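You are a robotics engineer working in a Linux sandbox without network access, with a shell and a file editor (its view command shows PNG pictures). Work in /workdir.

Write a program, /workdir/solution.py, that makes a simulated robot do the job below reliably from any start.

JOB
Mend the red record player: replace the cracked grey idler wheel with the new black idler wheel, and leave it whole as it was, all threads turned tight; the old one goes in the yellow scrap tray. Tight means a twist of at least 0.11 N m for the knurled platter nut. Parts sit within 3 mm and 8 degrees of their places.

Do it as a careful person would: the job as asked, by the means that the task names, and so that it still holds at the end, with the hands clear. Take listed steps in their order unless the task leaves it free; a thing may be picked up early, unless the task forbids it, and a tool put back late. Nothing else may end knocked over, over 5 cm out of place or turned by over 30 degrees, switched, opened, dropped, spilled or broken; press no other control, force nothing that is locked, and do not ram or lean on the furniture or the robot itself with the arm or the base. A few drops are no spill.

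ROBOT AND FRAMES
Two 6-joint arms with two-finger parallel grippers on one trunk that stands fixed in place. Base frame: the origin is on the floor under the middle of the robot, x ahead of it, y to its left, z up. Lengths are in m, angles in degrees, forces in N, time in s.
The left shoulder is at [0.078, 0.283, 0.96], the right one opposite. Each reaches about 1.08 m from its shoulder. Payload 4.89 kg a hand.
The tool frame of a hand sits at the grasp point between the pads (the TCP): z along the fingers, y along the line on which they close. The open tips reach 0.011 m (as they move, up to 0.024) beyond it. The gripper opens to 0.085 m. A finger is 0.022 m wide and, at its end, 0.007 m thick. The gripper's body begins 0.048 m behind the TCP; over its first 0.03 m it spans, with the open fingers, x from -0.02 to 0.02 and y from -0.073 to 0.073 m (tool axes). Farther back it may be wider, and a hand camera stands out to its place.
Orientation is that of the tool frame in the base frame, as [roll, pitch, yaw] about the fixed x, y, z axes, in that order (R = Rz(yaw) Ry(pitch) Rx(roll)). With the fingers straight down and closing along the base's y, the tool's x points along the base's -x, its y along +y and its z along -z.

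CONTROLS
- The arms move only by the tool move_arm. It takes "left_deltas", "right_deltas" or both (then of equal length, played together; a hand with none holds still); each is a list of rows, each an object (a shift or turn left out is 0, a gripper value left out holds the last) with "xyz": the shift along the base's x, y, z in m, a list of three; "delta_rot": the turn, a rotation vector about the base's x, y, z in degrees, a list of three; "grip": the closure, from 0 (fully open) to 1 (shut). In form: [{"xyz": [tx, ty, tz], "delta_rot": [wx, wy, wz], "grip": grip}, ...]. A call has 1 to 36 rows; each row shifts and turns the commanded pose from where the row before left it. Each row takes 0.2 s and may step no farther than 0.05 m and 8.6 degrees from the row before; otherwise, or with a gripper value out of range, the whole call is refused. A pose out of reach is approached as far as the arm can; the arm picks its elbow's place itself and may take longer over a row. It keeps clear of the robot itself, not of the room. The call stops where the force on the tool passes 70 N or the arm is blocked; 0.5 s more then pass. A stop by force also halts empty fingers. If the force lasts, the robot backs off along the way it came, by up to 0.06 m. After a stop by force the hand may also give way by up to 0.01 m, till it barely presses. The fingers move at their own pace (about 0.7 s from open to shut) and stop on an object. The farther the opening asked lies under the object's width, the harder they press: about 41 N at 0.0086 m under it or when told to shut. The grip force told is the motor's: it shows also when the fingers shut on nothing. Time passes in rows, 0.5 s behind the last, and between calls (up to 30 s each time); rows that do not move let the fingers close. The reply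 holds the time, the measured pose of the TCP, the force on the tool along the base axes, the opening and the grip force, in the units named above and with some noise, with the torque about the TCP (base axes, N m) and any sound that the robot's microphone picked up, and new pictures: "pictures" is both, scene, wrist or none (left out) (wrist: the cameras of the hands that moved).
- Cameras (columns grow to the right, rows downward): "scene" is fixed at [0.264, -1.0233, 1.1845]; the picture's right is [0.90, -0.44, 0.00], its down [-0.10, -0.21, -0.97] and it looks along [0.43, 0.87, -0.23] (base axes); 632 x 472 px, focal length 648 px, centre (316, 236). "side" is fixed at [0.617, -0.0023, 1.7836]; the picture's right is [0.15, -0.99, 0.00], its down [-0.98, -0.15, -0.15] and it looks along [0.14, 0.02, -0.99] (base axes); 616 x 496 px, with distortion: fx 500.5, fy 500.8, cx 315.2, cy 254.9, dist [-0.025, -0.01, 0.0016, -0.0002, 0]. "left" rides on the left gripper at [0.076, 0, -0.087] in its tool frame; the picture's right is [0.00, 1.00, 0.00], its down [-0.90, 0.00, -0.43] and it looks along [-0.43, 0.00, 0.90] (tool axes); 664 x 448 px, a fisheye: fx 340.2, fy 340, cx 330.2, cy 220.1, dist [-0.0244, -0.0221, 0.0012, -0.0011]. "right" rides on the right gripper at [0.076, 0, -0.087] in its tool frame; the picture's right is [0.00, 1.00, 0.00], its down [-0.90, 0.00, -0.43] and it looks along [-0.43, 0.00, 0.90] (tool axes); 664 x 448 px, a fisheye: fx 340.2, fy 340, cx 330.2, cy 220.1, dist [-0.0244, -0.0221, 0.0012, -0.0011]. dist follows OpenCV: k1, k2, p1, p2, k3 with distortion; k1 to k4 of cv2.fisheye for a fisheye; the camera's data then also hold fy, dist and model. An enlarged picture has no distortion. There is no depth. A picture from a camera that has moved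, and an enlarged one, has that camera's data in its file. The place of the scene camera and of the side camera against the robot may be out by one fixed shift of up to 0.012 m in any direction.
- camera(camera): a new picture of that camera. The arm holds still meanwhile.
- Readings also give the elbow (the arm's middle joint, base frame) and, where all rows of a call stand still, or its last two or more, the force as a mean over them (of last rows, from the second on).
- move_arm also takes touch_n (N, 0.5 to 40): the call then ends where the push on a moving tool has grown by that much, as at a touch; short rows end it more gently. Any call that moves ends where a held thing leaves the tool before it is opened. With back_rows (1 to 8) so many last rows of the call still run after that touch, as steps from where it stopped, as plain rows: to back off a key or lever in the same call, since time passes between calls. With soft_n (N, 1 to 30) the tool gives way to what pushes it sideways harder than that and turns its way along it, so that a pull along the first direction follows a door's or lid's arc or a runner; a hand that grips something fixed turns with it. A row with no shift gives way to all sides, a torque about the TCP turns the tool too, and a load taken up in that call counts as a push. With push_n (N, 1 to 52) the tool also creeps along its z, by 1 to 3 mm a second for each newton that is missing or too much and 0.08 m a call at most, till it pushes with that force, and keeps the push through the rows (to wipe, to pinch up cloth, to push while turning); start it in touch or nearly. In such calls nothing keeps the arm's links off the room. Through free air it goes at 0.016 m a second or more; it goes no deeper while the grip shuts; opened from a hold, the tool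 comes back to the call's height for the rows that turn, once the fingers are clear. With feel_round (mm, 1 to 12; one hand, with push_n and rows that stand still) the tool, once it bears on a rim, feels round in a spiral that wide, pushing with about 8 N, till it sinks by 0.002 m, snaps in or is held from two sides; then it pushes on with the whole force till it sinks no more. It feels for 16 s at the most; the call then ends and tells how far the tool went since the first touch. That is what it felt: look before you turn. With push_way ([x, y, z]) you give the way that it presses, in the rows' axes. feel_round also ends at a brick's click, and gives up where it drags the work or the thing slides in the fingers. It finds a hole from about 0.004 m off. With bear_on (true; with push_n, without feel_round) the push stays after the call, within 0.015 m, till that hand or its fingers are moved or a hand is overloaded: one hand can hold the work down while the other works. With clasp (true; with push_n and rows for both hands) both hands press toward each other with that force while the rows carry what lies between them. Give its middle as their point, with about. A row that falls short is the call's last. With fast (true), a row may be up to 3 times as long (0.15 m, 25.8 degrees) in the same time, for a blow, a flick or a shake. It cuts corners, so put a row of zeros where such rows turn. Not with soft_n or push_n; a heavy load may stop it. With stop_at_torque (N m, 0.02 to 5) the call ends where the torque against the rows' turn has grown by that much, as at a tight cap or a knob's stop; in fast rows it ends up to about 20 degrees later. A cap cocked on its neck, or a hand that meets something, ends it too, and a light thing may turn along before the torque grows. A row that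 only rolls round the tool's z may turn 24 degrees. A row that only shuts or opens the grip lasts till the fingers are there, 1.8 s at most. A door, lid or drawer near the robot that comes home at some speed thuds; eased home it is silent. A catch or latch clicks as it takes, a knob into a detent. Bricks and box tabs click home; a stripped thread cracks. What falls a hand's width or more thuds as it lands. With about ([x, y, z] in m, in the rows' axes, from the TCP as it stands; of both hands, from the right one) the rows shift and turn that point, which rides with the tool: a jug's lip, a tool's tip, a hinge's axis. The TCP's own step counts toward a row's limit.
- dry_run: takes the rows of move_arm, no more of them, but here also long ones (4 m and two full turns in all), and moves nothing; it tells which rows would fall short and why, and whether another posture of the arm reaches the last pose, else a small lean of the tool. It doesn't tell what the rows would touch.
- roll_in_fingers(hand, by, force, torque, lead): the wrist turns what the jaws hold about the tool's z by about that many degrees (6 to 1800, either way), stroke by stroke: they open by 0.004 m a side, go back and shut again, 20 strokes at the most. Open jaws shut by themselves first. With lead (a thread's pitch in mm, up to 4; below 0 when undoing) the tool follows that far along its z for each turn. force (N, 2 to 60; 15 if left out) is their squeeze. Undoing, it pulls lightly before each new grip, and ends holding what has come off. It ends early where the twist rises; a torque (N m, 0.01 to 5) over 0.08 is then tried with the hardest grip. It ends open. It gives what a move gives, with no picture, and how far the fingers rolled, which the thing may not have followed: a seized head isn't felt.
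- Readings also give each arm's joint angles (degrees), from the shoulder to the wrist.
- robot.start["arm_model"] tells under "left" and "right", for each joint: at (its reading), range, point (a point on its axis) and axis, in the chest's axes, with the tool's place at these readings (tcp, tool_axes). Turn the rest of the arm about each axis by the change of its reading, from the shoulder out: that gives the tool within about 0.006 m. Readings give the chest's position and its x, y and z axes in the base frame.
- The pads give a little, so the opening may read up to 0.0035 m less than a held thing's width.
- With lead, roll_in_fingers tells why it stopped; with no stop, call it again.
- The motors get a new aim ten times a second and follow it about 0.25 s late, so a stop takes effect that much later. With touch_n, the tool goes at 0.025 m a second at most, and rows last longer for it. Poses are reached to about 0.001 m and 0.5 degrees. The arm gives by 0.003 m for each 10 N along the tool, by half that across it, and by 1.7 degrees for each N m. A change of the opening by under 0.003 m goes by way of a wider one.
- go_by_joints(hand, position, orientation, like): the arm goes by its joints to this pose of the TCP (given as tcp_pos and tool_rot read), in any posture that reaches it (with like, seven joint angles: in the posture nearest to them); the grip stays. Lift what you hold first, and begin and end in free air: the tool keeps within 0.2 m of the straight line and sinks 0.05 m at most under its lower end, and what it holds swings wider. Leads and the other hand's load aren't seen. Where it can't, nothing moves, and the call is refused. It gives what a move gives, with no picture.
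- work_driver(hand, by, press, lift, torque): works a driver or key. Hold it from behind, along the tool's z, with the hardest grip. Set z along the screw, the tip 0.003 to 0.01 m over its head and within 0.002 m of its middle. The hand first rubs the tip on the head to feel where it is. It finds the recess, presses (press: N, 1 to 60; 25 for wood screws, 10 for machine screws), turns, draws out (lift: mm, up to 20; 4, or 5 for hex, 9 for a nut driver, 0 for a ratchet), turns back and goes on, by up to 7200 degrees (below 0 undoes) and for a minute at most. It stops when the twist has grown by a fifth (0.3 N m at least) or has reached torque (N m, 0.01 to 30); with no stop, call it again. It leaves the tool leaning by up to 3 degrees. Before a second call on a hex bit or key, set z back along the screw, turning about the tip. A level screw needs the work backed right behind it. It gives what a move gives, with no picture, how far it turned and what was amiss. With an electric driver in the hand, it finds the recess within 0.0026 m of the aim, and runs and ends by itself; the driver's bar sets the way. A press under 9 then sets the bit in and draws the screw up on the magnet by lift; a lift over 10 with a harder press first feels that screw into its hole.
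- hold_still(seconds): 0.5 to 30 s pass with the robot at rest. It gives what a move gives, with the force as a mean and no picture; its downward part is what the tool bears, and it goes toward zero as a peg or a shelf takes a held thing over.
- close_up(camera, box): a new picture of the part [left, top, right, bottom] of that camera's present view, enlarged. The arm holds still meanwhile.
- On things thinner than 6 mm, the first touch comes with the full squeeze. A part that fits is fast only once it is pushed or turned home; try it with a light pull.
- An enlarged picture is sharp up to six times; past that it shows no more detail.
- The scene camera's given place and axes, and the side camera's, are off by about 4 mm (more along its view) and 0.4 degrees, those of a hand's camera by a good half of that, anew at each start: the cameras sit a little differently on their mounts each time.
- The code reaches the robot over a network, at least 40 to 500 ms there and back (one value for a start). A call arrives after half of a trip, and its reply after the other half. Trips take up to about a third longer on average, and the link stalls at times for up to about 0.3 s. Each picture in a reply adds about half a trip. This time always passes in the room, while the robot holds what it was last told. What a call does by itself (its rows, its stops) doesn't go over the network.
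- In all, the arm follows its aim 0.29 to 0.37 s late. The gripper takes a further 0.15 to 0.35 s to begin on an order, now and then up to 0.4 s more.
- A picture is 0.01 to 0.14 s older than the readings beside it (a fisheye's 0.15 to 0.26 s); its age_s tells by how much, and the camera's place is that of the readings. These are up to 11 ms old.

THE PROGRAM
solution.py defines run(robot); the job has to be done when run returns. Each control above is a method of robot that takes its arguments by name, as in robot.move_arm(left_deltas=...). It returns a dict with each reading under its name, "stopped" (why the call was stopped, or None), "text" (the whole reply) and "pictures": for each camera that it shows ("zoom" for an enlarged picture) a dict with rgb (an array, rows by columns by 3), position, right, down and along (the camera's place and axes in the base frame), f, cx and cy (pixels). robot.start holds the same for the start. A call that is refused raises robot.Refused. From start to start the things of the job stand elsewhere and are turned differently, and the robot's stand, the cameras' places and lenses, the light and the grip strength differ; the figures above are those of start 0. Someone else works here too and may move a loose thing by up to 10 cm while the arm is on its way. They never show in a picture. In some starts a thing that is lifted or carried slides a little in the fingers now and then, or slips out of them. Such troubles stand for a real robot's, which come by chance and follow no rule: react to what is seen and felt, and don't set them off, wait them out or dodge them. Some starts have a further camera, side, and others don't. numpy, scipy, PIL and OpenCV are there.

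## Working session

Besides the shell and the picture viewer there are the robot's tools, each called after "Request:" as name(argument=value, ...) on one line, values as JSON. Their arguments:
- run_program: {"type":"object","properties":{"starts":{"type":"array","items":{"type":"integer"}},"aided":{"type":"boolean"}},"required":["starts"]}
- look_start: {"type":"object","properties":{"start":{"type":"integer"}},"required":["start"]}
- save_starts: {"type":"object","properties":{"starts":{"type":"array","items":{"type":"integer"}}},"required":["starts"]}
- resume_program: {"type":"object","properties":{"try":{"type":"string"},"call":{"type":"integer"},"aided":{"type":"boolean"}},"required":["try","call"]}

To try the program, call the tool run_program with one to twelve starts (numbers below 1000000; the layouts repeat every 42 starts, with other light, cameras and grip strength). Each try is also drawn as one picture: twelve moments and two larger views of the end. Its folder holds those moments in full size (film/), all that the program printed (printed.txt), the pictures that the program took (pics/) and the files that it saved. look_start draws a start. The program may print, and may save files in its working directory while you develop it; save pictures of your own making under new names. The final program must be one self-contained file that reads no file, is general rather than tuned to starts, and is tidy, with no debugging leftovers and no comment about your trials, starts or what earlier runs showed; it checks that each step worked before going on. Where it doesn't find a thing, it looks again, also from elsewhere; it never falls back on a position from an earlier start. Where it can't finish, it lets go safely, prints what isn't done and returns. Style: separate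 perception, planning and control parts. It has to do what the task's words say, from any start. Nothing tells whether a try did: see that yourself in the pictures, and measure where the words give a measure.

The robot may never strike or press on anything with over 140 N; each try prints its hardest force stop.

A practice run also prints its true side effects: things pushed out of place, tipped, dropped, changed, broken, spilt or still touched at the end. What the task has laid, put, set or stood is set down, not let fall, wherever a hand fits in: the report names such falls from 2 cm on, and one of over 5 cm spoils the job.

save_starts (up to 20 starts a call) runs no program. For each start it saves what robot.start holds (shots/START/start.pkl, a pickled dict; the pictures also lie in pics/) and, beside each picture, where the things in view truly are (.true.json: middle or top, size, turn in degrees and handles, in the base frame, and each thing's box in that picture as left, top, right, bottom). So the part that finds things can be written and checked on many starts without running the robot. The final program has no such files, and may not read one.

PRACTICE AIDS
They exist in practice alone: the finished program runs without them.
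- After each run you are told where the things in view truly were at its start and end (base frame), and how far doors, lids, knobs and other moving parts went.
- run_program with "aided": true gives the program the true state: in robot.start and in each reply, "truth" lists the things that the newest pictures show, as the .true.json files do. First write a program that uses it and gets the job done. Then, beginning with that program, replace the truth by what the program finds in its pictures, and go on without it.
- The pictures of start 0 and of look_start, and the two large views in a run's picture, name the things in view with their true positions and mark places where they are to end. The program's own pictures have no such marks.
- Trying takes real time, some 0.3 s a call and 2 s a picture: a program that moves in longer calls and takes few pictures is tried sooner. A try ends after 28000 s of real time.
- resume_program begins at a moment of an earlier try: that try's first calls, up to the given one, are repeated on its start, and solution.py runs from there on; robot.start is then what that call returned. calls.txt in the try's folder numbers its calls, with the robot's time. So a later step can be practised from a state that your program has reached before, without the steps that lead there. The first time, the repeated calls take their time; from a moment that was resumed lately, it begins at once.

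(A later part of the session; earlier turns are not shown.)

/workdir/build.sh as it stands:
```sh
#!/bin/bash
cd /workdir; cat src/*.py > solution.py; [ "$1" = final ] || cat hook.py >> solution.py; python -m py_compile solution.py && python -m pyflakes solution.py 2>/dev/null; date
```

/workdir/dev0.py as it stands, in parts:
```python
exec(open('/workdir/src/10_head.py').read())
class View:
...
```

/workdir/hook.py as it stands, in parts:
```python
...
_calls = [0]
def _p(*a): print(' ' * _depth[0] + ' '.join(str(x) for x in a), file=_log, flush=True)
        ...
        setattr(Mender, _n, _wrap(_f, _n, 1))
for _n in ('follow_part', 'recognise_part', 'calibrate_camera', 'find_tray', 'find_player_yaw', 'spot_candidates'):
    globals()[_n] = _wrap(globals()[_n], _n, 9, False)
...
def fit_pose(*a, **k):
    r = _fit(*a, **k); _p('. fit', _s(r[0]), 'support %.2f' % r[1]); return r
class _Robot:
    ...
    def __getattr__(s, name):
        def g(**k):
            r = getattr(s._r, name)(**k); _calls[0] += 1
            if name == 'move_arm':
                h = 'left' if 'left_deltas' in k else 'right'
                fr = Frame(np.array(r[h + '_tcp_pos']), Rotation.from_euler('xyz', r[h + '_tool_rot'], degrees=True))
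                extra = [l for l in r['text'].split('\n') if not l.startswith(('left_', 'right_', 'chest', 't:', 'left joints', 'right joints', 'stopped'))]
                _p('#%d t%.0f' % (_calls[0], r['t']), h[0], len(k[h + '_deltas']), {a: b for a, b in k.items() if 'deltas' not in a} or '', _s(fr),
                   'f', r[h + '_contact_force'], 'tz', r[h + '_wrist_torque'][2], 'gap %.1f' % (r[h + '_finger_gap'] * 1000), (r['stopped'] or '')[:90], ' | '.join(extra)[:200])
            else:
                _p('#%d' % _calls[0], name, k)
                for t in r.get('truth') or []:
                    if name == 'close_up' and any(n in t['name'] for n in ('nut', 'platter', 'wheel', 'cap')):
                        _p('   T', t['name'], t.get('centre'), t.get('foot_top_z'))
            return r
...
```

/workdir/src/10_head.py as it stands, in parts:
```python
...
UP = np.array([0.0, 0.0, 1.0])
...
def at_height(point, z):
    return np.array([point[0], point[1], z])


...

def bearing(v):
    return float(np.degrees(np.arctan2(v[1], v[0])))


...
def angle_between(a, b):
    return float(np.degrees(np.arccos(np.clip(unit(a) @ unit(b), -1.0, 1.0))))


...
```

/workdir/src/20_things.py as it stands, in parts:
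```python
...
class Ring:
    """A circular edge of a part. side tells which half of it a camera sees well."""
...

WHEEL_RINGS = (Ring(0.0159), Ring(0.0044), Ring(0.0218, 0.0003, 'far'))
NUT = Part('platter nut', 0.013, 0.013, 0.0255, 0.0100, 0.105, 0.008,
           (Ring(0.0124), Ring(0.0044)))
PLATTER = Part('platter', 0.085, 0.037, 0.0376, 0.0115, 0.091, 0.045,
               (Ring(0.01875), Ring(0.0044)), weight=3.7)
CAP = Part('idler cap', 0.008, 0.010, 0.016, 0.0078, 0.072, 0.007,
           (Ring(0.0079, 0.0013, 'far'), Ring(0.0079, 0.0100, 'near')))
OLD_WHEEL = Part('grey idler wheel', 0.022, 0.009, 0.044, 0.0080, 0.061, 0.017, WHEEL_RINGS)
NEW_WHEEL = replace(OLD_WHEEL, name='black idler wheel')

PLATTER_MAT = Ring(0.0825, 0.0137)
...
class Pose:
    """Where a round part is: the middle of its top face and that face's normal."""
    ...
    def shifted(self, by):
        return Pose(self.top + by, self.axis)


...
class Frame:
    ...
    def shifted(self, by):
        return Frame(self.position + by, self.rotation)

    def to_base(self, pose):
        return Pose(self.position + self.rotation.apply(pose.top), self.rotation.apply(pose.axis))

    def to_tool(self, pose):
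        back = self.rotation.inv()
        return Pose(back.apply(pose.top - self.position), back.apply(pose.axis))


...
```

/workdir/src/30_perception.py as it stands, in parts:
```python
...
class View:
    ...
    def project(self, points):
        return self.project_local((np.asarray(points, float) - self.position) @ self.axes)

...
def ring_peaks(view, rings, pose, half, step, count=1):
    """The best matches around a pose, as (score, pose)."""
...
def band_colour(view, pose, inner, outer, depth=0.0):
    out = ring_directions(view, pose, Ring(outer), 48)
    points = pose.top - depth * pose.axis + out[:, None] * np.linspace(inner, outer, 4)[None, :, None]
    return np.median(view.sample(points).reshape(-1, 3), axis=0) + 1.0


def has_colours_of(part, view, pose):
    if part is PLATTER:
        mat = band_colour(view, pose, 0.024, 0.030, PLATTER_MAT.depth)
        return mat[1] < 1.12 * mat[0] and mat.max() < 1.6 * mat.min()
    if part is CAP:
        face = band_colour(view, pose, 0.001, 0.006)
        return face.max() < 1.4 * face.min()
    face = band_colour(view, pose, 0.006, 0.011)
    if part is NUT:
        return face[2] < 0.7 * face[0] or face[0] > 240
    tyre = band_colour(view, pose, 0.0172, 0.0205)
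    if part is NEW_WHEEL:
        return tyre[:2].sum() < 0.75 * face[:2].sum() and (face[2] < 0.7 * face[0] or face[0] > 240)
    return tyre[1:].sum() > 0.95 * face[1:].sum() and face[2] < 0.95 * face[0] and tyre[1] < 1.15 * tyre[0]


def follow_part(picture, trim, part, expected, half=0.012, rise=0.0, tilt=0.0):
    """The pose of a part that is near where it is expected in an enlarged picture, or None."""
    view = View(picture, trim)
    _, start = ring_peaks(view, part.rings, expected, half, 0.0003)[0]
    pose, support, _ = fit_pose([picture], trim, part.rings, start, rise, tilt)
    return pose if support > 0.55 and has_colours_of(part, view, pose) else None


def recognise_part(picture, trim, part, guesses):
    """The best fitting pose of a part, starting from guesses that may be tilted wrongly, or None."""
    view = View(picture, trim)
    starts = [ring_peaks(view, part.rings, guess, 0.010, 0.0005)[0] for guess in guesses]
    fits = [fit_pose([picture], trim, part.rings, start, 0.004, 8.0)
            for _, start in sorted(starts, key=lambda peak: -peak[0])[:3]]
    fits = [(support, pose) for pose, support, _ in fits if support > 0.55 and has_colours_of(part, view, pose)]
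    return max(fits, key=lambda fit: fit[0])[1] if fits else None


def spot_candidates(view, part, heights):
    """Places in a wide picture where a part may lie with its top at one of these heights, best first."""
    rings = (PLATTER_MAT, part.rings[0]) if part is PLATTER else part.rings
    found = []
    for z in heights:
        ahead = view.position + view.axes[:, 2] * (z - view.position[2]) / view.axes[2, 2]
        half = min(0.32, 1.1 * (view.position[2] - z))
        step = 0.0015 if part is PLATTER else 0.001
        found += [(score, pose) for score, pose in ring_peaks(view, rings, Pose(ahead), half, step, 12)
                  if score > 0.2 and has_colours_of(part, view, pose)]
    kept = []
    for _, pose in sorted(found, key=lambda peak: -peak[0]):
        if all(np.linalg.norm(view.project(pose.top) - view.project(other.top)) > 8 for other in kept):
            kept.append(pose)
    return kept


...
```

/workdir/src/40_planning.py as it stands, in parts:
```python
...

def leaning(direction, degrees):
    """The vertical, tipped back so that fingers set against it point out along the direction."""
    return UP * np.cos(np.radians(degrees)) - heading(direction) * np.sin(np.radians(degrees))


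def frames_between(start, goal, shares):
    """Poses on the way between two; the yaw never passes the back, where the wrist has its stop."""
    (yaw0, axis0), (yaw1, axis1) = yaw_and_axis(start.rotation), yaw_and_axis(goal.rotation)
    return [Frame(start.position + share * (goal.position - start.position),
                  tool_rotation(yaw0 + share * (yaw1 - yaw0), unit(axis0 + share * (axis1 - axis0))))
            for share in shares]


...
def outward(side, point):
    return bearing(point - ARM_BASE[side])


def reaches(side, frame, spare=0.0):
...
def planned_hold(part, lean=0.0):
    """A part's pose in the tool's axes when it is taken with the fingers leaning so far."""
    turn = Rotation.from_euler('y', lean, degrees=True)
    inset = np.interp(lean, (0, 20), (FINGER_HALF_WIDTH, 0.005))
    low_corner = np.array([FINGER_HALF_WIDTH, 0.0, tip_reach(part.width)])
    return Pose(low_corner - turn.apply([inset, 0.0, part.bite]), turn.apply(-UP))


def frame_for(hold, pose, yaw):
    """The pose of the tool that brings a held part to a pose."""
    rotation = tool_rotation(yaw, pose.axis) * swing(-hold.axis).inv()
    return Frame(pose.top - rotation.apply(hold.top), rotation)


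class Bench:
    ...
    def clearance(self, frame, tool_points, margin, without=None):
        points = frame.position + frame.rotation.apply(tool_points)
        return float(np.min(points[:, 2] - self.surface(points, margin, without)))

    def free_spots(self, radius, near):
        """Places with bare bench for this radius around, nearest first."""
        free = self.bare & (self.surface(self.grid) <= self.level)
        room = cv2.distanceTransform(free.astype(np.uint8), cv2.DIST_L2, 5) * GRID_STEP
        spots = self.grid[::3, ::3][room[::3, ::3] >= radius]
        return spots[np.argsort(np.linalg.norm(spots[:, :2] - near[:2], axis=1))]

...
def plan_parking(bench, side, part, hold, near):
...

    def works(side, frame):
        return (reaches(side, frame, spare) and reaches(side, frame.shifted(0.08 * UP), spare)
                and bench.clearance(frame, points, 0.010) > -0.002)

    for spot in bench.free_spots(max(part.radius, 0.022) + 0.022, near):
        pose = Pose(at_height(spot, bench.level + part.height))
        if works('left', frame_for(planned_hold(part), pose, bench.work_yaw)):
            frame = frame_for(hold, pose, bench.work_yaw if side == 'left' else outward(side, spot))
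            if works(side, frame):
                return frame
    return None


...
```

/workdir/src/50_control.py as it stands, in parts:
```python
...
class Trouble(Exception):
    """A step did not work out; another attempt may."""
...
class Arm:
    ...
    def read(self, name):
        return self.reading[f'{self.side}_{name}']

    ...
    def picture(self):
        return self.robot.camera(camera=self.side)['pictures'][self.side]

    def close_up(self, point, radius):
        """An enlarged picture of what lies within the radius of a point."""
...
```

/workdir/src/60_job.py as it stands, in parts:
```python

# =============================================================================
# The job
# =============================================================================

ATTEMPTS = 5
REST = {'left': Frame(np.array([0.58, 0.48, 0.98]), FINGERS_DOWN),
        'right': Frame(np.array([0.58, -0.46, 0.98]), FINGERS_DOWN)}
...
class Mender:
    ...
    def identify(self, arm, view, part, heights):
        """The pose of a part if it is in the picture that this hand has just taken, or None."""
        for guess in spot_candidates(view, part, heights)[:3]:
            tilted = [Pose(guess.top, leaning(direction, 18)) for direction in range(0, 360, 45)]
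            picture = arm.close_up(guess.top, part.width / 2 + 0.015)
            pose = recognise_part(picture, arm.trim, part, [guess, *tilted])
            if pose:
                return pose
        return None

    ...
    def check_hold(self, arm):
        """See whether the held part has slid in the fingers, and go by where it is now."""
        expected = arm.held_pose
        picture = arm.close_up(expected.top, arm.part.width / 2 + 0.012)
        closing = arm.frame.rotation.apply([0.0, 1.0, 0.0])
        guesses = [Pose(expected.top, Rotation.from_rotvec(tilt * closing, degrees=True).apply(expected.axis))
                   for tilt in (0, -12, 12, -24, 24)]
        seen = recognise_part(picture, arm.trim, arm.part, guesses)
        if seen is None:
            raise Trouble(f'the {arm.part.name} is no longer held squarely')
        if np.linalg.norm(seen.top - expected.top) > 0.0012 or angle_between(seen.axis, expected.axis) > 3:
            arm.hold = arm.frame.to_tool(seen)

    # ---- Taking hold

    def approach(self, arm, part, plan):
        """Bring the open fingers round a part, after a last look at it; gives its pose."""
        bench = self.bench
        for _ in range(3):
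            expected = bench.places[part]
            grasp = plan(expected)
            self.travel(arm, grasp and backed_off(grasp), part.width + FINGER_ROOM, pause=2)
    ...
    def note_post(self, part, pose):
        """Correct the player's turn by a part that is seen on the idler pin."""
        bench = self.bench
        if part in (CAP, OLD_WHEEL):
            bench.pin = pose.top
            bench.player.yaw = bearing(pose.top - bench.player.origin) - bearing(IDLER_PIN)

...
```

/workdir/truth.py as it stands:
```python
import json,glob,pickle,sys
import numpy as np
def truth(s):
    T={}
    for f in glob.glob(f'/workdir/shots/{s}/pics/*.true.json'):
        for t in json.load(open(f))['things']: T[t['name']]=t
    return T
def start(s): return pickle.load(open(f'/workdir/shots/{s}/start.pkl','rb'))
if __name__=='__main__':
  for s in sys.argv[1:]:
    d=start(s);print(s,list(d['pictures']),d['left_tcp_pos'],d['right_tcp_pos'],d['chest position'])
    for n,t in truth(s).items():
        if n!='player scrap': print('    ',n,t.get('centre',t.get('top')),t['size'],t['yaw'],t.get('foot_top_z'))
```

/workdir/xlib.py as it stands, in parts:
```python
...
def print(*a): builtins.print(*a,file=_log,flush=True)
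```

View /workdir/m.png

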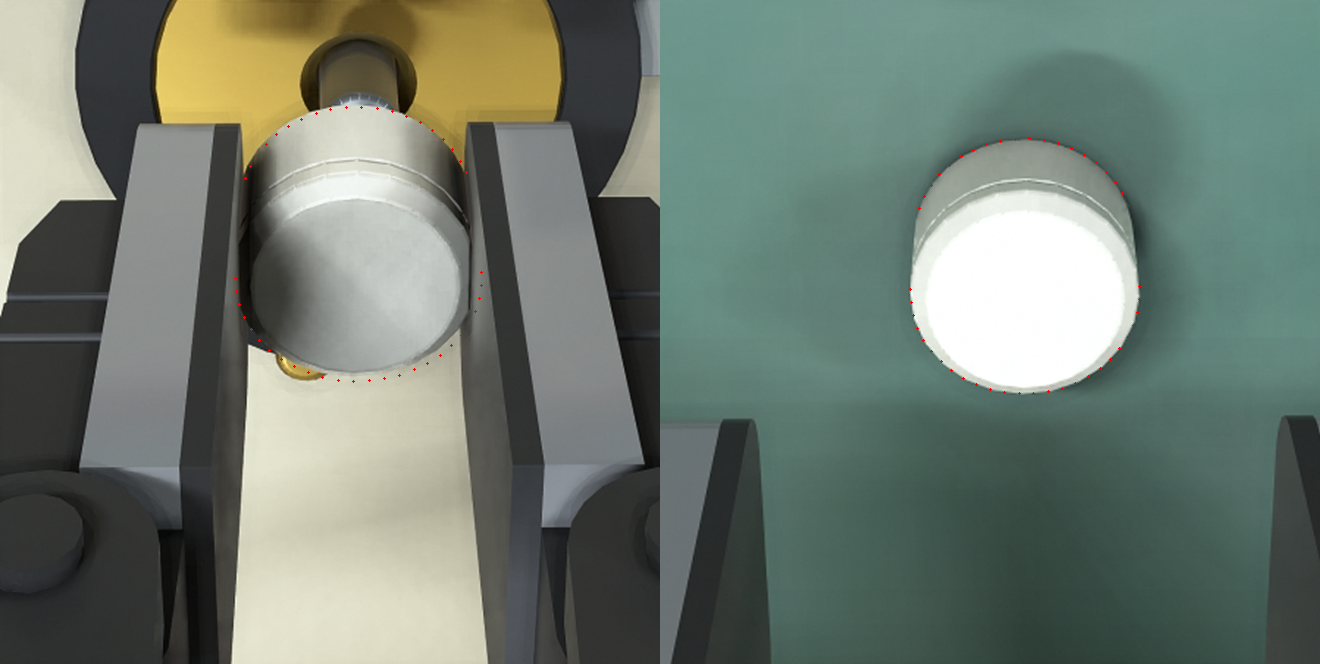

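```bash
cd /workdir; python - <<'EOF'
s=open('/workdir/src/30_perception.py').read()
a=s.index("def has_colours_of"); b=s.index("def spot_candidates")
s=s[:a]+'''def has_colours_of(part, view, pose):
    if part is PLATTER:
        mat = band_colour(view, pose, 0.024, 0.030, PLATTER_MAT.depth)
        return mat[1] < 1.12 * mat[0] and mat.max() < 1.6 * mat.min()
    if part is CAP:
        face = band_colour(view, pose, 0.001, 0.006)
        return face.max() < 1.4 * face.min()
    face = band_colour(view, pose, 0.006, 0.011)
    brass = face[2] < 0.7 * face[0] or face[0] > 200
    if part is NUT:
        return brass
    tyre = band_colour(view, pose, 0.0172, 0.0205)
    if part is NEW_WHEEL:
        return brass and tyre[:2].sum() < 0.75 * face[:2].sum()
    return tyre[1:].sum() > 0.95 * face[1:].sum() and face[2] < 0.95 * face[0] and tyre[1] < 1.15 * tyre[0]


def follow_part(picture, trim, part, expected, half, rise, tilt):
    """The pose of a part that is near where it is expected in an enlarged picture, or None."""
    _, start = ring_peaks(View(picture, trim), part.rings, expected, half, 0.0003)[0]
    pose, support, _ = fit_pose([picture], trim, part.rings, start, rise, tilt)
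    return pose if support > MIN_SUPPORT else None


def best_fit(picture, trim, part, guesses):
    """The best fitting pose of a part, starting from guesses that may be tilted wrongly, or None."""
    view = View(picture, trim)
    starts = [ring_peaks(view, part.rings, guess, 0.010, 0.0005)[0][1] for guess in guesses]
    pose, support, _ = max((fit_pose([picture], trim, part.rings, start, 0.004, 8.0) for start in starts),
                           key=lambda fit: fit[1] - 0.002 * angle_between(fit[0].axis, guesses[0].axis))
    return pose if support > MIN_SUPPORT else None


def recognise_part(picture, trim, part, guess):
    """The pose of a part, flat or tilted, if the enlarged picture shows that part and no other; else None."""
    tilted = [Pose(guess.top, leaning(direction, 18)) for direction in range(0, 360, 60)]
    pose = best_fit(picture, trim, part, [guess, *tilted])
    return pose if pose and has_colours_of(part, View(picture, trim), pose) else None


def find_held_part(picture, trim, part, expected, closing):
    """The pose of a part between the pads, where it can slide, and turn about the closing line; or None."""
    pose = follow_part(picture, trim, part, expected, 0.003, 0.0, 4.0)
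    if pose and np.linalg.norm(pose.top - expected.top) < 0.0014 and angle_between(pose.axis, expected.axis) < 4:
        return Pose(pose.top, expected.axis)
    turns = [Rotation.from_rotvec(tilt * closing, degrees=True) for tilt in (0, -12, 12, -24, 24)]
    return best_fit(picture, trim, part, [Pose(expected.top, turn.apply(expected.axis)) for turn in turns])


'''+s[b:]
s=s.replace('''# =============================================================================

class View:''','''# =============================================================================

MIN_SUPPORT = 0.55


class View:''')
open('/workdir/src/30_perception.py','w').write(s)

s=open('/workdir/src/40_planning.py').read()
a=s.index("def leaning("); b=s.index("def frames_between")
lean=s[a:b]; s=s[:a]+s[b:]
s=s.replace('''    def works(side, frame):
        return (reaches(side, frame, spare) and reaches(side, frame.shifted(0.08 * UP), spare)
                and bench.clearance(frame, points, 0.010) > -0.002)

    for spot in bench.free_spots(max(part.radius, 0.022) + 0.022, near):
        pose = Pose(at_height(spot, bench.level + part.height))
        if works('left', frame_for(planned_hold(part), pose, bench.work_yaw)):
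            frame = frame_for(hold, pose, bench.work_yaw if side == 'left' else outward(side, spot))
            if works(side, frame):
                return frame
    return None
''','''    def standing(side, hold, spot):
        yaw = bench.work_yaw if side == 'left' else outward(side, spot)
        frame = frame_for(hold, Pose(at_height(spot, bench.level + part.height)), yaw)
        frame = frame.shifted(max(0.0, bench.level - frame.to_base(Pose(points)).top[:, 2].min()) * UP)
        works = (reaches(side, frame, spare) and reaches(side, frame.shifted(0.08 * UP), spare)
                 and bench.clearance(frame, points, 0.010) > -0.001)
        return frame if works else None

    for spot in bench.free_spots(max(part.radius, 0.022) + 0.022, near):
        frame = standing('left', planned_hold(part), spot) and standing(side, hold, spot)
        if frame:
            return frame
    return None
''')
open('/workdir/src/40_planning.py','w').write(s)
s=open('/workdir/src/10_head.py').read()
s=s.replace("def bearing(",lean+"def bearing(")
open('/workdir/src/10_head.py','w').write(s)

s=open('/workdir/src/20_things.py').read()
s=s.replace("""WHEEL_RINGS = (Ring(0.0159), Ring(0.0044), Ring(0.0218, 0.0003, 'far'))
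""","")
s=s.replace("0.061, 0.017, WHEEL_RINGS)","0.061, 0.017,\n                 (Ring(0.0159), Ring(0.0044), Ring(0.0218, 0.0003, 'far')))")
s=s.replace("name='black idler wheel')","name='black idler wheel', rings=(Ring(0.01555), *OLD_WHEEL.rings[1:]))")
open('/workdir/src/20_things.py','w').write(s)

s=open('/workdir/src/60_job.py').read()
a=s.index("            tilted = [Pose(guess.top"); b=s.index("            if pose:\n                return pose")
s=s[:a]+"            pose = recognise_part(arm.close_up(guess.top, part.width / 2 + 0.015), arm.trim, part, guess)\n"+s[b:]
a=s.index("        closing = arm.frame.rotation"); b=s.index("    # ---- Taking hold")
s=s[:a]+'''        seen = find_held_part(picture, arm.trim, arm.part, expected, arm.frame.rotation.apply([0.0, 1.0, 0.0]))
        if seen is None:
            raise Trouble(f'the {arm.part.name} is no longer held squarely')
        arm.hold = arm.frame.to_tool(seen)

'''+s[b:]
s=s.replace("            bench.pin = pose.top\n","            bench.pin = pose.top\n")
open('/workdir/src/60_job.py','w').write(s)

s=open('/workdir/hook.py').read()
s=s.replace("for _n in ('follow_part', 'recognise_part',","""_looks = []
_truth = [None]
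def _keep(f, name):
    def g(picture, trim, part, expected, *a):
        r = f(picture, trim, part, expected, *a)
        _looks.append(dict(fn=name, call=_calls[0], part=part.name, trim=trim, expected=(expected.top, expected.axis), args=a, result=r and (r.top, r.axis), truth=_truth[0],
                           pic={**picture, 'rgb': cv2.imencode('.jpg', picture['rgb'], [1, 97])[1]}))
        import pickle; pickle.dump(_looks, open('looks.pkl', 'wb'))
        return r
    return g
for _n in ('follow_part', 'recognise_part', 'find_held_part'):
    globals()[_n] = _keep(globals()[_n], _n)
for _n in ('follow_part', 'recognise_part', 'find_held_part',""")
s=s.replace("                _p('#%d' % _calls[0], name, k)\n","                _p('#%d' % _calls[0], name, k); _truth[0] = r.get('truth')\n")
s=s.replace("'cap')):","'cap')) and abs(View(r['pictures']['zoom']).project(np.array(t['centre'])) - 330).max() < 330:")
open('/workdir/hook.py','w').write(s)
EOF
./build.sh
cat > rep.sh <<'EOF'
#!/bin/bash
cd /workdir; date; n=$(ls runs | tail -1 | cut -c1-3); n=${1:-$n}
for r in runs/${n}_*; do echo "== $r $(grep -c feel_round $r/log.txt) feels, $(tail -1 $r/log.txt | cut -c1-60)"; grep 'TROUBLE\|Error' $r/log.txt | sed 's/^ *!! TROUBLE//' | head -${2:-8}; done
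EOF
chmod +x rep.sh
```

```text
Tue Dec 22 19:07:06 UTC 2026
```

Request:
run_program(starts=[0,1,2,3,5,10,16,18], aided=true)

```text
start 0: the program crashed; ended at 25 s after 13 calls; force stops 0; side effects: none; picture: runs/017_start0/film.png
truly, at the start (base frame, m): red record player middle [0.819, 0.198, 0.78], turned -48.0 degrees; black idler wheel middle [0.94, -0.222, 0.734], turned -83.0 degrees; record platter middle [0.798, 0.222, 0.802], turned -48.0 degrees; knurled platter nut middle [0.798, 0.222, 0.828], turned -48.0 degrees; player scrap top [0.696, -0.094, 0.734], turned -92.0 degrees; yellow scrap tray middle [0.696, -0.094, 0.744], turned -92.0 degrees; new spares board middle [0.841, -0.071, 0.734], turned -88.0 degrees
truly, at the end (base frame, m): red record player middle [0.819, 0.198, 0.78], turned -48.0 degrees; black idler wheel middle [0.94, -0.222, 0.734], turned -83.0 degrees; record platter middle [0.798, 0.222, 0.802], turned -48.0 degrees; knurled platter nut middle [0.798, 0.222, 0.828], turned -48.0 degrees; player scrap top [0.696, -0.094, 0.734], turned -92.0 degrees; new spares board middle [0.841, -0.071, 0.734], turned -88.0 degrees; yellow scrap tray middle [0.696, -0.094, 0.744], turned -92.0 degrees; record player leaflet middle [1.141, 0.094, 0.863], turned -90.0 degrees; red t-shirt middle [1.096, 0.423, 0.76], its own corners (two of the hem, then the upper outer ends) [[1.064, 0.412, 0.739], [1.09, 0.405, 0.731], [1.154, 0.337, 0.731], [1.069, 0.523, 0.732]], the middle of its top edge [1.14, 0.44, 0.732], 21% lying open
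Traceback (most recent call last):
  File "solution.py", line 1372, in run
    _run(_Robot(robot))
    ~~~~^^^^^^^^^^^^^^^
  File "solution.py", line 1290, in run
    trouble = mender.attempt(step)
  File "solution.py", line 1275, in attempt
    step()
    ~~~~^^
  File "solution.py", line 1322, in g
    r = f(*a, **k)
  File "solution.py", line 977, in gauge
    nut = follow_part(arm.close_up(nut.top, 0.036), arm.trim, NUT, nut, 0.02, 0.008)
  File "solution.py", line 1322, in g
    r = f(*a, **k)
  File "solution.py", line 1338, in g
    r = f(picture, trim, part, expected, *a)
TypeError: follow_part() missing 1 required positional argument: 'tilt'

start 1: the program crashed; ended at 23 s after 13 calls; force stops 0; side effects: none; picture: runs/017_start1/film.png
truly, at the start (base frame, m): red record player middle [0.843, 0.26, 0.78], turned -122.0 degrees; black idler wheel middle [1.005, -0.012, 0.743], turned 112.0 degrees; record platter middle [0.86, 0.287, 0.802], turned -122.0 degrees; knurled platter nut middle [0.86, 0.287, 0.828], turned -122.0 degrees; player scrap top [0.768, -0.034, 0.734], turned -86.0 degrees
truly, at the end (base frame, m): red record player middle [0.843, 0.26, 0.78], turned -122.0 degrees; black idler wheel middle [1.005, -0.012, 0.743], turned 112.0 degrees; record platter middle [0.86, 0.287, 0.802], turned -122.0 degrees; knurled platter nut middle [0.86, 0.287, 0.828], turned -122.0 degrees; player scrap top [0.768, -0.034, 0.734], turned -86.0 degrees; record player leaflet middle [1.179, 0.19, 0.863], turned -86.0 degrees; yellow scrap tray middle [0.768, -0.034, 0.744], turned -86.0 degrees; new spares board middle [0.945, -0.038, 0.734], turned -102.0 degrees; red t-shirt middle [1.146, 0.523, 0.76], its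 own corners (two of the hem, then the upper outer ends) [[1.114, 0.512, 0.739], [1.14, 0.505, 0.731], [1.204, 0.437, 0.731], [1.119, 0.623, 0.732]], the middle of its top edge [1.19, 0.54, 0.732], 21% lying open
Traceback (most recent call last):
  File "solution.py", line 1372, in run
    _run(_Robot(robot))
    ~~~~^^^^^^^^^^^^^^^
  File "solution.py", line 1290, in run
    trouble = mender.attempt(step)
  File "solution.py", line 1275, in attempt
    step()
    ~~~~^^
  File "solution.py", line 1322, in g
    r = f(*a, **k)
  File "solution.py", line 977, in gauge
    nut = follow_part(arm.close_up(nut.top, 0.036), arm.trim, NUT, nut, 0.02, 0.008)
  File "solution.py", line 1322, in g
    r = f(*a, **k)
  File "solution.py", line 1338, in g
    r = f(picture, trim, part, expected, *a)
TypeError: follow_part() missing 1 required positional argument: 'tilt'

start 2: the program crashed; ended at 22 s after 13 calls; force stops 0; side effects: none; picture: runs/017_start2/film.png
truly, at the start (base frame, m): red record player middle [0.877, 0.137, 0.78], turned -46.0 degrees; black idler wheel middle [0.967, -0.117, 0.734], turned -116.0 degrees; record platter middle [0.855, 0.16, 0.802], turned -46.0 degrees; knurled platter nut middle [0.855, 0.16, 0.828], turned -46.0 degrees; player scrap top [0.767, -0.233, 0.734], turned -113.0 degrees; yellow scrap tray middle [0.767, -0.233, 0.744], turned -113.0 degrees
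truly, at the end (base frame, m): red record player middle [0.877, 0.137, 0.78], turned -46.0 degrees; black idler wheel middle [0.967, -0.117, 0.734], turned -116.0 degrees; record platter middle [0.855, 0.16, 0.802], turned -46.0 degrees; knurled platter nut middle [0.855, 0.16, 0.828], turned -46.0 degrees; player scrap top [0.767, -0.233, 0.734], turned -113.0 degrees; red t-shirt middle [1.146, 0.323, 0.76], its own corners (two of the hem, then the upper outer ends) [[1.114, 0.312, 0.739], [1.14, 0.305, 0.731], [1.204, 0.237, 0.731], [1.119, 0.423, 0.732]], the middle of its top edge [1.19, 0.34, 0.732], 21% lying open; record player leaflet middle [1.195, -0.005, 0.863], turned -96.0 degrees; yellow scrap tray middle [0.767, -0.233, 0.744], turned -113.0 degrees; new spares board middle [0.968, -0.222, 0.734], turned -103.0 degrees
Traceback (most recent call last):
  File "solution.py", line 1372, in run
    _run(_Robot(robot))
    ~~~~^^^^^^^^^^^^^^^
  File "solution.py", line 1290, in run
    trouble = mender.attempt(step)
  File "solution.py", line 1275, in attempt
    step()
    ~~~~^^
  File "solution.py", line 1322, in g
    r = f(*a, **k)
  File "solution.py", line 977, in gauge
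    nut = follow_part(arm.close_up(nut.top, 0.036), arm.trim, NUT, nut, 0.02, 0.008)
  File "solution.py", line 1322, in g
    r = f(*a, **k)
  File "solution.py", line 1338, in g
    r = f(picture, trim, part, expected, *a)
TypeError: follow_part() missing 1 required positional argument: 'tilt'

start 3: the program crashed; ended at 20 s after 12 calls; force stops 0; side effects: none; picture: runs/017_start3/film.png
truly, at the start (base frame, m): red record player middle [0.761, 0.161, 0.78], turned -91.0 degrees; black idler wheel middle [0.931, -0.001, 0.734], turned -121.0 degrees; record platter middle [0.761, 0.193, 0.802], turned -91.0 degrees; knurled platter nut middle [0.761, 0.193, 0.828], turned -91.0 degrees; player scrap top [0.731, -0.072, 0.734], turned -106.0 degrees; yellow scrap tray middle [0.731, -0.072, 0.744], turned -106.0 degrees; new spares board middle [0.894, -0.146, 0.734], turned -86.0 degrees
truly, at the end (base frame, m): red record player middle [0.761, 0.161, 0.78], turned -91.0 degrees; black idler wheel middle [0.931, -0.001, 0.734], turned -121.0 degrees; record platter middle [0.761, 0.193, 0.802], turned -91.0 degrees; knurled platter nut middle [0.761, 0.193, 0.828], turned -91.0 degrees; player scrap top [0.731, -0.072, 0.734], turned -106.0 degrees; yellow scrap tray middle [0.731, -0.072, 0.744], turned -106.0 degrees; new spares board middle [0.894, -0.146, 0.734], turned -86.0 degrees; record player leaflet middle [1.144, 0.071, 0.863], turned -98.0 degrees; red t-shirt middle [1.096, 0.423, 0.76], its own corners (two of the hem, then the upper outer ends) [[1.064, 0.412, 0.739], [1.09, 0.405, 0.731], [1.154, 0.337, 0.731], [1.069, 0.523, 0.732]], the middle of its top edge [1.14, 0.44, 0.732], 21% lying open
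Traceback (most recent call last):
  File "solution.py", line 1372, in run
    _run(_Robot(robot))
    ~~~~^^^^^^^^^^^^^^^
  File "solution.py", line 1290, in run
    trouble = mender.attempt(step)
  File "solution.py", line 1275, in attempt
    step()
    ~~~~^^
  File "solution.py", line 1322, in g
    r = f(*a, **k)
  File "solution.py", line 977, in gauge
    nut = follow_part(arm.close_up(nut.top, 0.036), arm.trim, NUT, nut, 0.02, 0.008)
  File "solution.py", line 1322, in g
    r = f(*a, **k)
  File "solution.py", line 1338, in g
    r = f(picture, trim, part, expected, *a)
TypeError: follow_part() missing 1 required positional argument: 'tilt'

start 5: the program crashed; ended at 23 s after 13 calls; force stops 0; side effects: none; picture: runs/017_start5/film.png
truly, at the start (base frame, m): red record player middle [0.818, 0.167, 0.78], turned -80.0 degrees; black idler wheel middle [0.956, -0.163, 0.742], turned -101.0 degrees; record platter middle [0.812, 0.199, 0.802], turned -80.0 degrees; knurled platter nut middle [0.812, 0.199, 0.828], turned -80.0 degrees; player scrap top [0.732, -0.154, 0.734], turned -111.0 degrees; yellow scrap tray middle [0.732, -0.154, 0.744], turned -111.0 degrees
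truly, at the end (base frame, m): red record player middle [0.818, 0.167, 0.78], turned -80.0 degrees; black idler wheel middle [0.956, -0.163, 0.742], turned -101.0 degrees; record platter middle [0.812, 0.199, 0.802], turned -80.0 degrees; knurled platter nut middle [0.812, 0.199, 0.828], turned -80.0 degrees; player scrap top [0.732, -0.154, 0.734], turned -111.0 degrees; red t-shirt middle [1.096, 0.373, 0.76], its own corners (two of the hem, then the upper outer ends) [[1.064, 0.362, 0.739], [1.09, 0.355, 0.731], [1.154, 0.287, 0.731], [1.069, 0.473, 0.732]], the middle of its top edge [1.14, 0.39, 0.732], 21% lying open; record player leaflet middle [1.143, 0.025, 0.863], turned -85.0 degrees; yellow scrap tray middle [0.732, -0.154, 0.744], turned -111.0 degrees; new spares board middle [0.897, -0.186, 0.734], turned -92.0 degrees
Traceback (most recent call last):
  File "solution.py", line 1372, in run
    _run(_Robot(robot))
    ~~~~^^^^^^^^^^^^^^^
  File "solution.py", line 1290, in run
    trouble = mender.attempt(step)
  File "solution.py", line 1275, in attempt
    step()
    ~~~~^^
  File "solution.py", line 1322, in g
    r = f(*a, **k)
  File "solution.py", line 977, in gauge
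    nut = follow_part(arm.close_up(nut.top, 0.036), arm.trim, NUT, nut, 0.02, 0.008)
  File "solution.py", line 1322, in g
    r = f(*a, **k)
  File "solution.py", line 1338, in g
    r = f(picture, trim, part, expected, *a)
TypeError: follow_part() missing 1 required positional argument: 'tilt'

start 10: the program crashed; ended at 23 s after 13 calls; force stops 0; side effects: none; picture: runs/017_start10/film.png
truly, at the start (base frame, m): red record player middle [0.876, 0.135, 0.78], turned -128.0 degrees; black idler wheel middle [1.015, -0.152, 0.74], turned -88.0 degrees; record platter middle [0.895, 0.161, 0.802], turned -128.0 degrees; knurled platter nut middle [0.895, 0.161, 0.828], turned -128.0 degrees; player scrap top [0.785, -0.146, 0.734], turned -70.0 degrees; yellow scrap tray middle [0.785, -0.146, 0.744], turned -70.0 degrees
truly, at the end (base frame, m): red record player middle [0.876, 0.135, 0.78], turned -128.0 degrees; black idler wheel middle [1.015, -0.152, 0.74], turned -88.0 degrees; record platter middle [0.895, 0.161, 0.802], turned -128.0 degrees; knurled platter nut middle [0.895, 0.161, 0.828], turned -128.0 degrees; player scrap top [0.785, -0.146, 0.734], turned -70.0 degrees; record player leaflet middle [1.172, 0.003, 0.863], turned -86.0 degrees; new spares board middle [0.944, -0.142, 0.734], turned -98.0 degrees; red t-shirt middle [1.146, 0.373, 0.76], its own corners (two of the hem, then the upper outer ends) [[1.114, 0.362, 0.739], [1.14, 0.355, 0.731], [1.204, 0.287, 0.731], [1.119, 0.473, 0.732]], the middle of its top edge [1.19, 0.39, 0.732], 21% lying open; yellow scrap tray middle [0.785, -0.146, 0.744], turned -70.0 degrees
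Traceback (most recent call last):
  File "solution.py", line 1372, in run
    _run(_Robot(robot))
    ~~~~^^^^^^^^^^^^^^^
  File "solution.py", line 1290, in run
    trouble = mender.attempt(step)
  File "solution.py", line 1275, in attempt
    step()
    ~~~~^^
  File "solution.py", line 1322, in g
    r = f(*a, **k)
  File "solution.py", line 977, in gauge
    nut = follow_part(arm.close_up(nut.top, 0.036), arm.trim, NUT, nut, 0.02, 0.008)
  File "solution.py", line 1322, in g
    r = f(*a, **k)
  File "solution.py", line 1338, in g
    r = f(picture, trim, part, expected, *a)
TypeError: follow_part() missing 1 required positional argument: 'tilt'

start 16: the program crashed; ended at 23 s after 13 calls; force stops 0; side effects: none; picture: runs/017_start16/film.png
truly, at the start (base frame, m): red record player middle [0.841, 0.184, 0.78], turned -119.0 degrees; black idler wheel middle [1.006, -0.066, 0.734], turned 141.0 degrees; record platter middle [0.857, 0.212, 0.802], turned -119.0 degrees; knurled platter nut middle [0.857, 0.212, 0.828], turned -119.0 degrees; player scrap top [0.749, -0.146, 0.734], turned -94.0 degrees; yellow scrap tray middle [0.749, -0.146, 0.744], turned -94.0 degrees; new spares board middle [0.884, -0.142, 0.734], turned -91.0 degrees
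truly, at the end (base frame, m): red record player middle [0.841, 0.184, 0.78], turned -119.0 degrees; black idler wheel middle [1.006, -0.066, 0.734], turned 141.0 degrees; record platter middle [0.857, 0.212, 0.802], turned -119.0 degrees; knurled platter nut middle [0.857, 0.212, 0.828], turned -119.0 degrees; player scrap top [0.749, -0.146, 0.734], turned -94.0 degrees; red t-shirt middle [1.096, 0.423, 0.76], its own corners (two of the hem, then the upper outer ends) [[1.064, 0.412, 0.739], [1.09, 0.405, 0.731], [1.154, 0.337, 0.731], [1.069, 0.523, 0.732]], the middle of its top edge [1.14, 0.44, 0.732], 21% lying open; record player leaflet middle [1.175, 0.067, 0.863], turned -91.0 degrees; new spares board middle [0.884, -0.142, 0.734], turned -91.0 degrees; yellow scrap tray middle [0.749, -0.146, 0.744], turned -94.0 degrees
Traceback (most recent call last):
  File "solution.py", line 1372, in run
    _run(_Robot(robot))
    ~~~~^^^^^^^^^^^^^^^
  File "solution.py", line 1290, in run
    trouble = mender.attempt(step)
  File "solution.py", line 1275, in attempt
    step()
    ~~~~^^
  File "solution.py", line 1322, in g
    r = f(*a, **k)
  File "solution.py", line 977, in gauge
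    nut = follow_part(arm.close_up(nut.top, 0.036), arm.trim, NUT, nut, 0.02, 0.008)
  File "solution.py", line 1322, in g
    r = f(*a, **k)
  File "solution.py", line 1338, in g
    r = f(picture, trim, part, expected, *a)
TypeError: follow_part() missing 1 required positional argument: 'tilt'

start 18: the program crashed; ended at 25 s after 13 calls; force stops 0; side effects: none; picture: runs/017_start18/film.png
truly, at the start (base frame, m): red record player middle [0.869, 0.094, 0.78], turned -96.0 degrees; black idler wheel middle [1.04, -0.162, 0.734], turned 163.0 degrees; record platter middle [0.872, 0.126, 0.802], turned -96.0 degrees; knurled platter nut middle [0.872, 0.126, 0.828], turned -96.0 degrees; player scrap top [0.772, -0.241, 0.734], turned -102.0 degrees; yellow scrap tray middle [0.772, -0.241, 0.744], turned -102.0 degrees
truly, at the end (base frame, m): red record player middle [0.869, 0.094, 0.78], turned -96.0 degrees; black idler wheel middle [1.04, -0.162, 0.734], turned 163.0 degrees; record platter middle [0.872, 0.126, 0.802], turned -96.0 degrees; knurled platter nut middle [0.872, 0.126, 0.828], turned -96.0 degrees; player scrap top [0.772, -0.241, 0.734], turned -102.0 degrees; record player leaflet middle [1.192, -0.017, 0.863], turned -86.0 degrees; red t-shirt middle [1.146, 0.323, 0.76], its own corners (two of the hem, then the upper outer ends) [[1.114, 0.312, 0.739], [1.14, 0.305, 0.731], [1.204, 0.237, 0.731], [1.119, 0.423, 0.732]], the middle of its top edge [1.19, 0.34, 0.732], 21% lying open; yellow scrap tray middle [0.772, -0.241, 0.744], turned -102.0 degrees; new spares board middle [0.924, -0.258, 0.734], turned -88.0 degrees
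Traceback (most recent call last):
  File "solution.py", line 1372, in run
    _run(_Robot(robot))
    ~~~~^^^^^^^^^^^^^^^
  File "solution.py", line 1290, in run
    trouble = mender.attempt(step)
  File "solution.py", line 1275, in attempt
    step()
    ~~~~^^
  File "solution.py", line 1322, in g
    r = f(*a, **k)
  File "solution.py", line 977, in gauge
    nut = follow_part(arm.close_up(nut.top, 0.036), arm.trim, NUT, nut, 0.02, 0.008)
  File "solution.py", line 1322, in g
    r = f(*a, **k)
  File "solution.py", line 1338, in g
    r = f(picture, trim, part, expected, *a)
TypeError: follow_part() missing 1 required positional argument: 'tilt'
```

```bash
/workdir/rep.sh
```

```text
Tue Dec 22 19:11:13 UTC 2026
== runs/017_start0 0 feels, 
TypeError: follow_part() missing 1 required positional argument: 'tilt'
== runs/017_start1 0 feels, 
TypeError: follow_part() missing 1 required positional argument: 'tilt'
== runs/017_start10 0 feels, 
TypeError: follow_part() missing 1 required positional argument: 'tilt'
== runs/017_start16 0 feels, 
TypeError: follow_part() missing 1 required positional argument: 'tilt'
== runs/017_start18 0 feels, 
TypeError: follow_part() missing 1 required positional argument: 'tilt'
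== runs/017_start2 0 feels, 
TypeError: follow_part() missing 1 required positional argument: 'tilt'
== runs/017_start3 0 feels, 
TypeError: follow_part() missing 1 required positional argument: 'tilt'
== runs/017_start5 0 feels, 
TypeError: follow_part() missing 1 required positional argument: 'tilt'
```

```bash
cd /workdir; sed -i 's/arm.trim, NUT, nut, 0.02, 0.008)/arm.trim, NUT, nut, 0.02, 0.008, 0.0)/' src/60_job.py
cat > lint.py <<'EOF'
import ast,glob,builtins,collections
src=''.join(open(f).read() for f in sorted(glob.glob('/workdir/src/*.py'))); t=ast.parse(src)
F={};M=collections.defaultdict(list)
for n in t.body:
    if isinstance(n,ast.FunctionDef): F[n.name]=n
    if isinstance(n,ast.ClassDef):
        for m in n.body:
            if isinstance(m,ast.FunctionDef): M[m.name].append(m)
def ok(d,c,off):
    if any(isinstance(a,ast.Starred) for a in c.args) or any(k.arg is None for k in c.keywords): return True
    names=[a.arg for a in d.args.args][off:]; req=names[:len(names)-len(d.args.defaults)]
    if len(c.args)>len(names) and not d.args.vararg: return False
    kws=[k.arg for k in c.keywords]
    if any(k not in names+[a.arg for a in d.args.kwonlyargs] for k in kws) and not d.args.kwarg: return False
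    return all(r in kws for r in req[len(c.args):])
defined=set(dir(builtins))
for n in ast.walk(t):
    if isinstance(n,(ast.FunctionDef,ast.ClassDef)): defined.add(n.name)
    if isinstance(n,ast.Name) and isinstance(n.ctx,ast.Store): defined.add(n.id)
    if isinstance(n,ast.arg): defined.add(n.arg)
    if isinstance(n,ast.alias): defined.add(n.asname or n.name)
    if isinstance(n,ast.ExceptHandler): defined.add(n.name)
attrs=set(M)|{n.attr for n in ast.walk(t) if isinstance(n,ast.Attribute) and isinstance(n.ctx,ast.Store)}|{n.target.id for n in ast.walk(t) if isinstance(n,ast.AnnAssign)}
used=collections.Counter()
for c in ast.walk(t):
    if isinstance(c,ast.Name) and isinstance(c.ctx,ast.Load):
        used[c.id]+=1
        if c.id not in defined: print('undefined',c.id,c.lineno)
    if isinstance(c,ast.Attribute):
        used[c.attr]+=1
        if isinstance(c.value,ast.Name) and c.value.id in('self','arm','bench','part','pose','view','mender') and c.attr not in attrs: print('no attr',c.value.id,c.attr,c.lineno)
    if isinstance(c,ast.Call):
        if isinstance(c.func,ast.Name) and c.func.id in F and not ok(F[c.func.id],c,0): print('arity',c.func.id,c.lineno)
        if isinstance(c.func,ast.Attribute) and c.func.attr in M and 'robot' not in ast.dump(c.func.value) and not any(ok(d,c,1) for d in M[c.func.attr]): print('arity',c.func.attr,c.lineno)
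top=[x.id for n in t.body if isinstance(n,ast.Assign) for tg in n.targets for x in ast.walk(tg) if isinstance(x,ast.Name)]
print('unused:',[n for n in [*F,*M,*top] if not used[n] and n not in('run','__init__')], 'long lines:',[i+1 for i,l in enumerate(src.split('\n')) if len(l)>120], 'lines',src.count('\n'))
EOF
sed -i 's/python -m pyflakes solution.py 2>\/dev\/null/python lint.py/' build.sh; ./build.sh; python t_plan.py | head -3
```

```text
unused: ['wrap'] long lines: [] lines 1295
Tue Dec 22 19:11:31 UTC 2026
0 fetch [ 0.94  -0.222  0.753] y13 t0 park [ 0.702 -0.216  0.753] y18 t0 platter [0.714 0.432 0.778] y42 t0 scrap [ 0.696 -0.094  0.757] y-39 t0 ow 5] y42 t0 0.9
2 fetch [ 0.966 -0.117  0.755] y18 t10 park [ 0.833 -0.048  0.755] y26 t10 platter [0.774 0.384 0.778] y44 t0 scrap [ 0.765 -0.231  0.761] y-43 t12 ow 5] y44 t0 0.5
3 fetch [ 0.929 -0.002  0.756] y26 t20 park [ 0.724 -0.193  0.756] y19 t20 platter [0.726 0.408 0.778] y-1 t0 scrap [ 0.731 -0.072  0.757] y-36 t0 ow 5] y-1 t0 0.6
```

Request:
run_program(starts=[5,16], aided=true)

```text
start 5: the program ran to its end; ended at 301 s after 144 calls; force stops 0; side effects: none; picture: runs/018_start5/film.png
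truly, at the start (base frame, m): red record player middle [0.818, 0.167, 0.78], turned -80.0 degrees; black idler wheel middle [0.956, -0.163, 0.742], turned -101.0 degrees; record platter middle [0.812, 0.199, 0.802], turned -80.0 degrees; knurled platter nut middle [0.812, 0.199, 0.828], turned -80.0 degrees; player scrap top [0.732, -0.154, 0.734], turned -111.0 degrees; yellow scrap tray middle [0.732, -0.154, 0.744], turned -111.0 degrees
truly, at the end (base frame, m): red record player middle [0.818, 0.167, 0.78], turned -80.0 degrees; black idler wheel middle [0.779, 0.151, 0.787], turned -80.0 degrees; record platter middle [0.796, 0.408, 0.748], turned -80.0 degrees; white idler cap middle [0.779, 0.151, 0.797], turned -81.0 degrees; knurled platter nut middle [0.667, 0.168, 0.736], turned -61.0 degrees; cracked grey idler wheel middle [0.735, -0.156, 0.738], turned -131.0 degrees; player scrap top [0.732, -0.154, 0.734], turned -111.0 degrees; yellow scrap tray middle [0.732, -0.154, 0.744], turned -111.0 degrees
Stopped: the right hand has no way to get there. Not done: press on the idler cap; put on the platter; start the platter nut on its thread; turn the platter nut tight.

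start 16: the program ran to its end; ended at 309 s after 147 calls; force stops 0; side effects: none; picture: runs/018_start16/film.png
truly, at the start (base frame, m): red record player middle [0.841, 0.184, 0.78], turned -119.0 degrees; black idler wheel middle [1.006, -0.066, 0.734], turned 141.0 degrees; record platter middle [0.857, 0.212, 0.802], turned -119.0 degrees; knurled platter nut middle [0.857, 0.212, 0.828], turned -119.0 degrees; player scrap top [0.749, -0.146, 0.734], turned -94.0 degrees; yellow scrap tray middle [0.749, -0.146, 0.744], turned -94.0 degrees; new spares board middle [0.884, -0.142, 0.734], turned -91.0 degrees
truly, at the end (base frame, m): red record player middle [0.841, 0.184, 0.78], turned -119.0 degrees; black idler wheel middle [0.8, 0.196, 0.787], turned 147.0 degrees; record platter middle [0.859, 0.455, 0.748], turned -120.0 degrees; white idler cap middle [0.8, 0.197, 0.797], turned -120.0 degrees; knurled platter nut middle [0.93, 0.348, 0.736], turned -139.0 degrees; cracked grey idler wheel middle [0.752, -0.149, 0.738], turned -130.0 degrees; player scrap top [0.749, -0.146, 0.734], turned -94.0 degrees; yellow scrap tray middle [0.749, -0.146, 0.744], turned -94.0 degrees
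Stopped: the right hand has no way to get there. Not done: press on the idler cap; put on the platter; start the platter nut on its thread; turn the platter nut tight.
```

```bash
/workdir/rep.sh
```

```text
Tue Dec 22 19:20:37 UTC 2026
== runs/018_start16 0 feels, cpu 12.754125896
 the left arm fell short of its goal @call 140
 the right hand has no way to get there @call 146
 the right hand has no way to get there @call 146
 the right hand has no way to get there @call 146
 the right hand has no way to get there @call 146
== runs/018_start5 0 feels, cpu 10.902982526
 the right arm fell short of its goal @call 32
 the left arm fell short of its goal @call 138
 the right hand has no way to get there @call 143
 the right hand has no way to get there @call 143
 the right hand has no way to get there @call 143
 the right hand has no way to get there @call 143
```

```bash
cd /workdir; grep -A9 -B22 'left arm fell short' runs/018_start16/log.txt | cut -c1-220;  grep -B14 -A2 'right arm fell short' runs/018_start5/log.txt | cut -c1-260
```

```text
   = approach P[701.9 252.3 739.8] t0.0
   #133 t280 l 2  F[701.8 252.  755.8] y-29 t0 f [-0.5, 0.7, 0.1] tz -0.01 gap 16.0  
 > lower_onto_post -29.62 0.0022
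  #134 t283 l 15  F[798.9 197.7 835. ] y-29 t0 f [-0.4, 0.6, 0.4] tz -0.01 gap 16.0  
  > check_hold left
   #135 close_up {'camera': 'left', 'box': [274, 233, 380, 340]}
      T black idler wheel [0.8, 0.196, 0.787] [0.782, 0.791]
      T white idler cap [0.8, 0.197, 0.814] [0.809, 0.819]
     . fit P[799.3 198.1 819. ] t6.3 support 0.85
    = follow_part P[799.3 198.1 819. ] t6.3
    . fit P[800.1 197.9 817.1] t0.8 support 0.91
    . fit P[800.  198.  817.1] t0.8 support 0.91
    . fit P[800.1 197.9 817.2] t1.7 support 0.92
    . fit P[798.2 197.9 827.3] t21.3 support 0.54
    . fit P[800.2 198.  817.4] t3.3 support 0.89
   = find_held_part P[800.1 197.9 817.2] t1.7
  #136 t285 l 2  F[797.3 197.8 829.9] y-30 t2 f [-0.3, 0.6, -0.2] tz -0.04 gap 16.0  
  #137 t288 l 10 {'touch_n': 4.0} F[798.3 197.2 818.8] y-30 t2 f [-0.4, 0.4, 1.5] tz -0.01 gap 16.0 stopped in row 10 (left hand): the force on the tool changed by as much as was asked; the  
 #138 t290 l 8 {'push_n': 16.0} F[798.5 197.3 817.1] y-30 t2 f [-4.5, 0.9, 15.8] tz 0.0 gap 16.0  heard: snap
 > confirm_seated idler cap
  #139 t292 l 1  F[798.5 197.3 817.1] y-30 t2 f [0.6, 0.2, 0.9] tz 0.04 gap 30.2  
  #140 t294 l 4  F[797.9 197.6 843.9] y-30 t2 f [-0.5, -0.4, -0.2] tz 0.02 gap 30.2  
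  !! TROUBLE the left arm fell short of its goal @call 140
> free_hands
 #141 t295 l 2  F[797.7 197.  864.1] y-30 t2 f [-0.1, -0.4, 0.7] tz -0.02 gap 30.2  
> put_on idler cap
 > take idler cap
  > bring_within_reach idler cap
   > search idler cap
    > look_at right [ 900.  -120.   729.8] 0.3
     #142 t298 l 11  F[579.9 480.9 979.3] y-0 t0 f [-0.3, 0.3, 0.8] tz -0.01 gap 30.2  
     #143 t301 r 15  F[ 899.5 -120.2  937.8] y20 t5 f [-0.3, -0.4, 0.2] tz 0.01 gap 84.7  
  = approach P[ 957.5 -163.6  746.4] t22.2
  #27 t52 r 2  F[ 957.5 -165.   763.8] y5 t8 f [-0.5, 0.1, 0.2] tz 0.03 gap 43.1  
 > park right
  > set_down right F[828.  -50.9 754.9] y26 t30
   #28 t55 r 13  F[827.4 -48.9 765.6] y25 t30 f [-0.2, -0.2, -0.4] tz 0.01 gap 43.1  
   #29 t58 r 12 {'touch_n': 3.0} F[827.3 -51.1 755.7] y26 t30 f [2.0, 0.1, 0.3] tz -0.02 gap 43.1 stopped in row 10 (right hand): the force on the tool changed by as much as was asked; the 
   #30 t59 r 1  F[827.3 -51.1 755.7] y26 t30 f [0.4, 0.0, 0.0] tz 0.01 gap 57.7  
   #31 t60 r 2  F[826.3 -50.7 789.2] y25 t30 f [-0.3, -1.2, 0.5] tz 0.0 gap 57.7  
> take_off platter nut
 > take platter nut
  > bring_within_reach platter nut
  > pick left platter nut .
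   > approach left platter nut .
    #32 t64 r 14  F[ 577.2 -456.5  984.3] y0 t0 f [-0.1, -0.2, 0.1] tz -0.04 gap 57.7  
    !! TROUBLE the right arm fell short of its goal @call 32
> free_hands
> take_off platter nut
```

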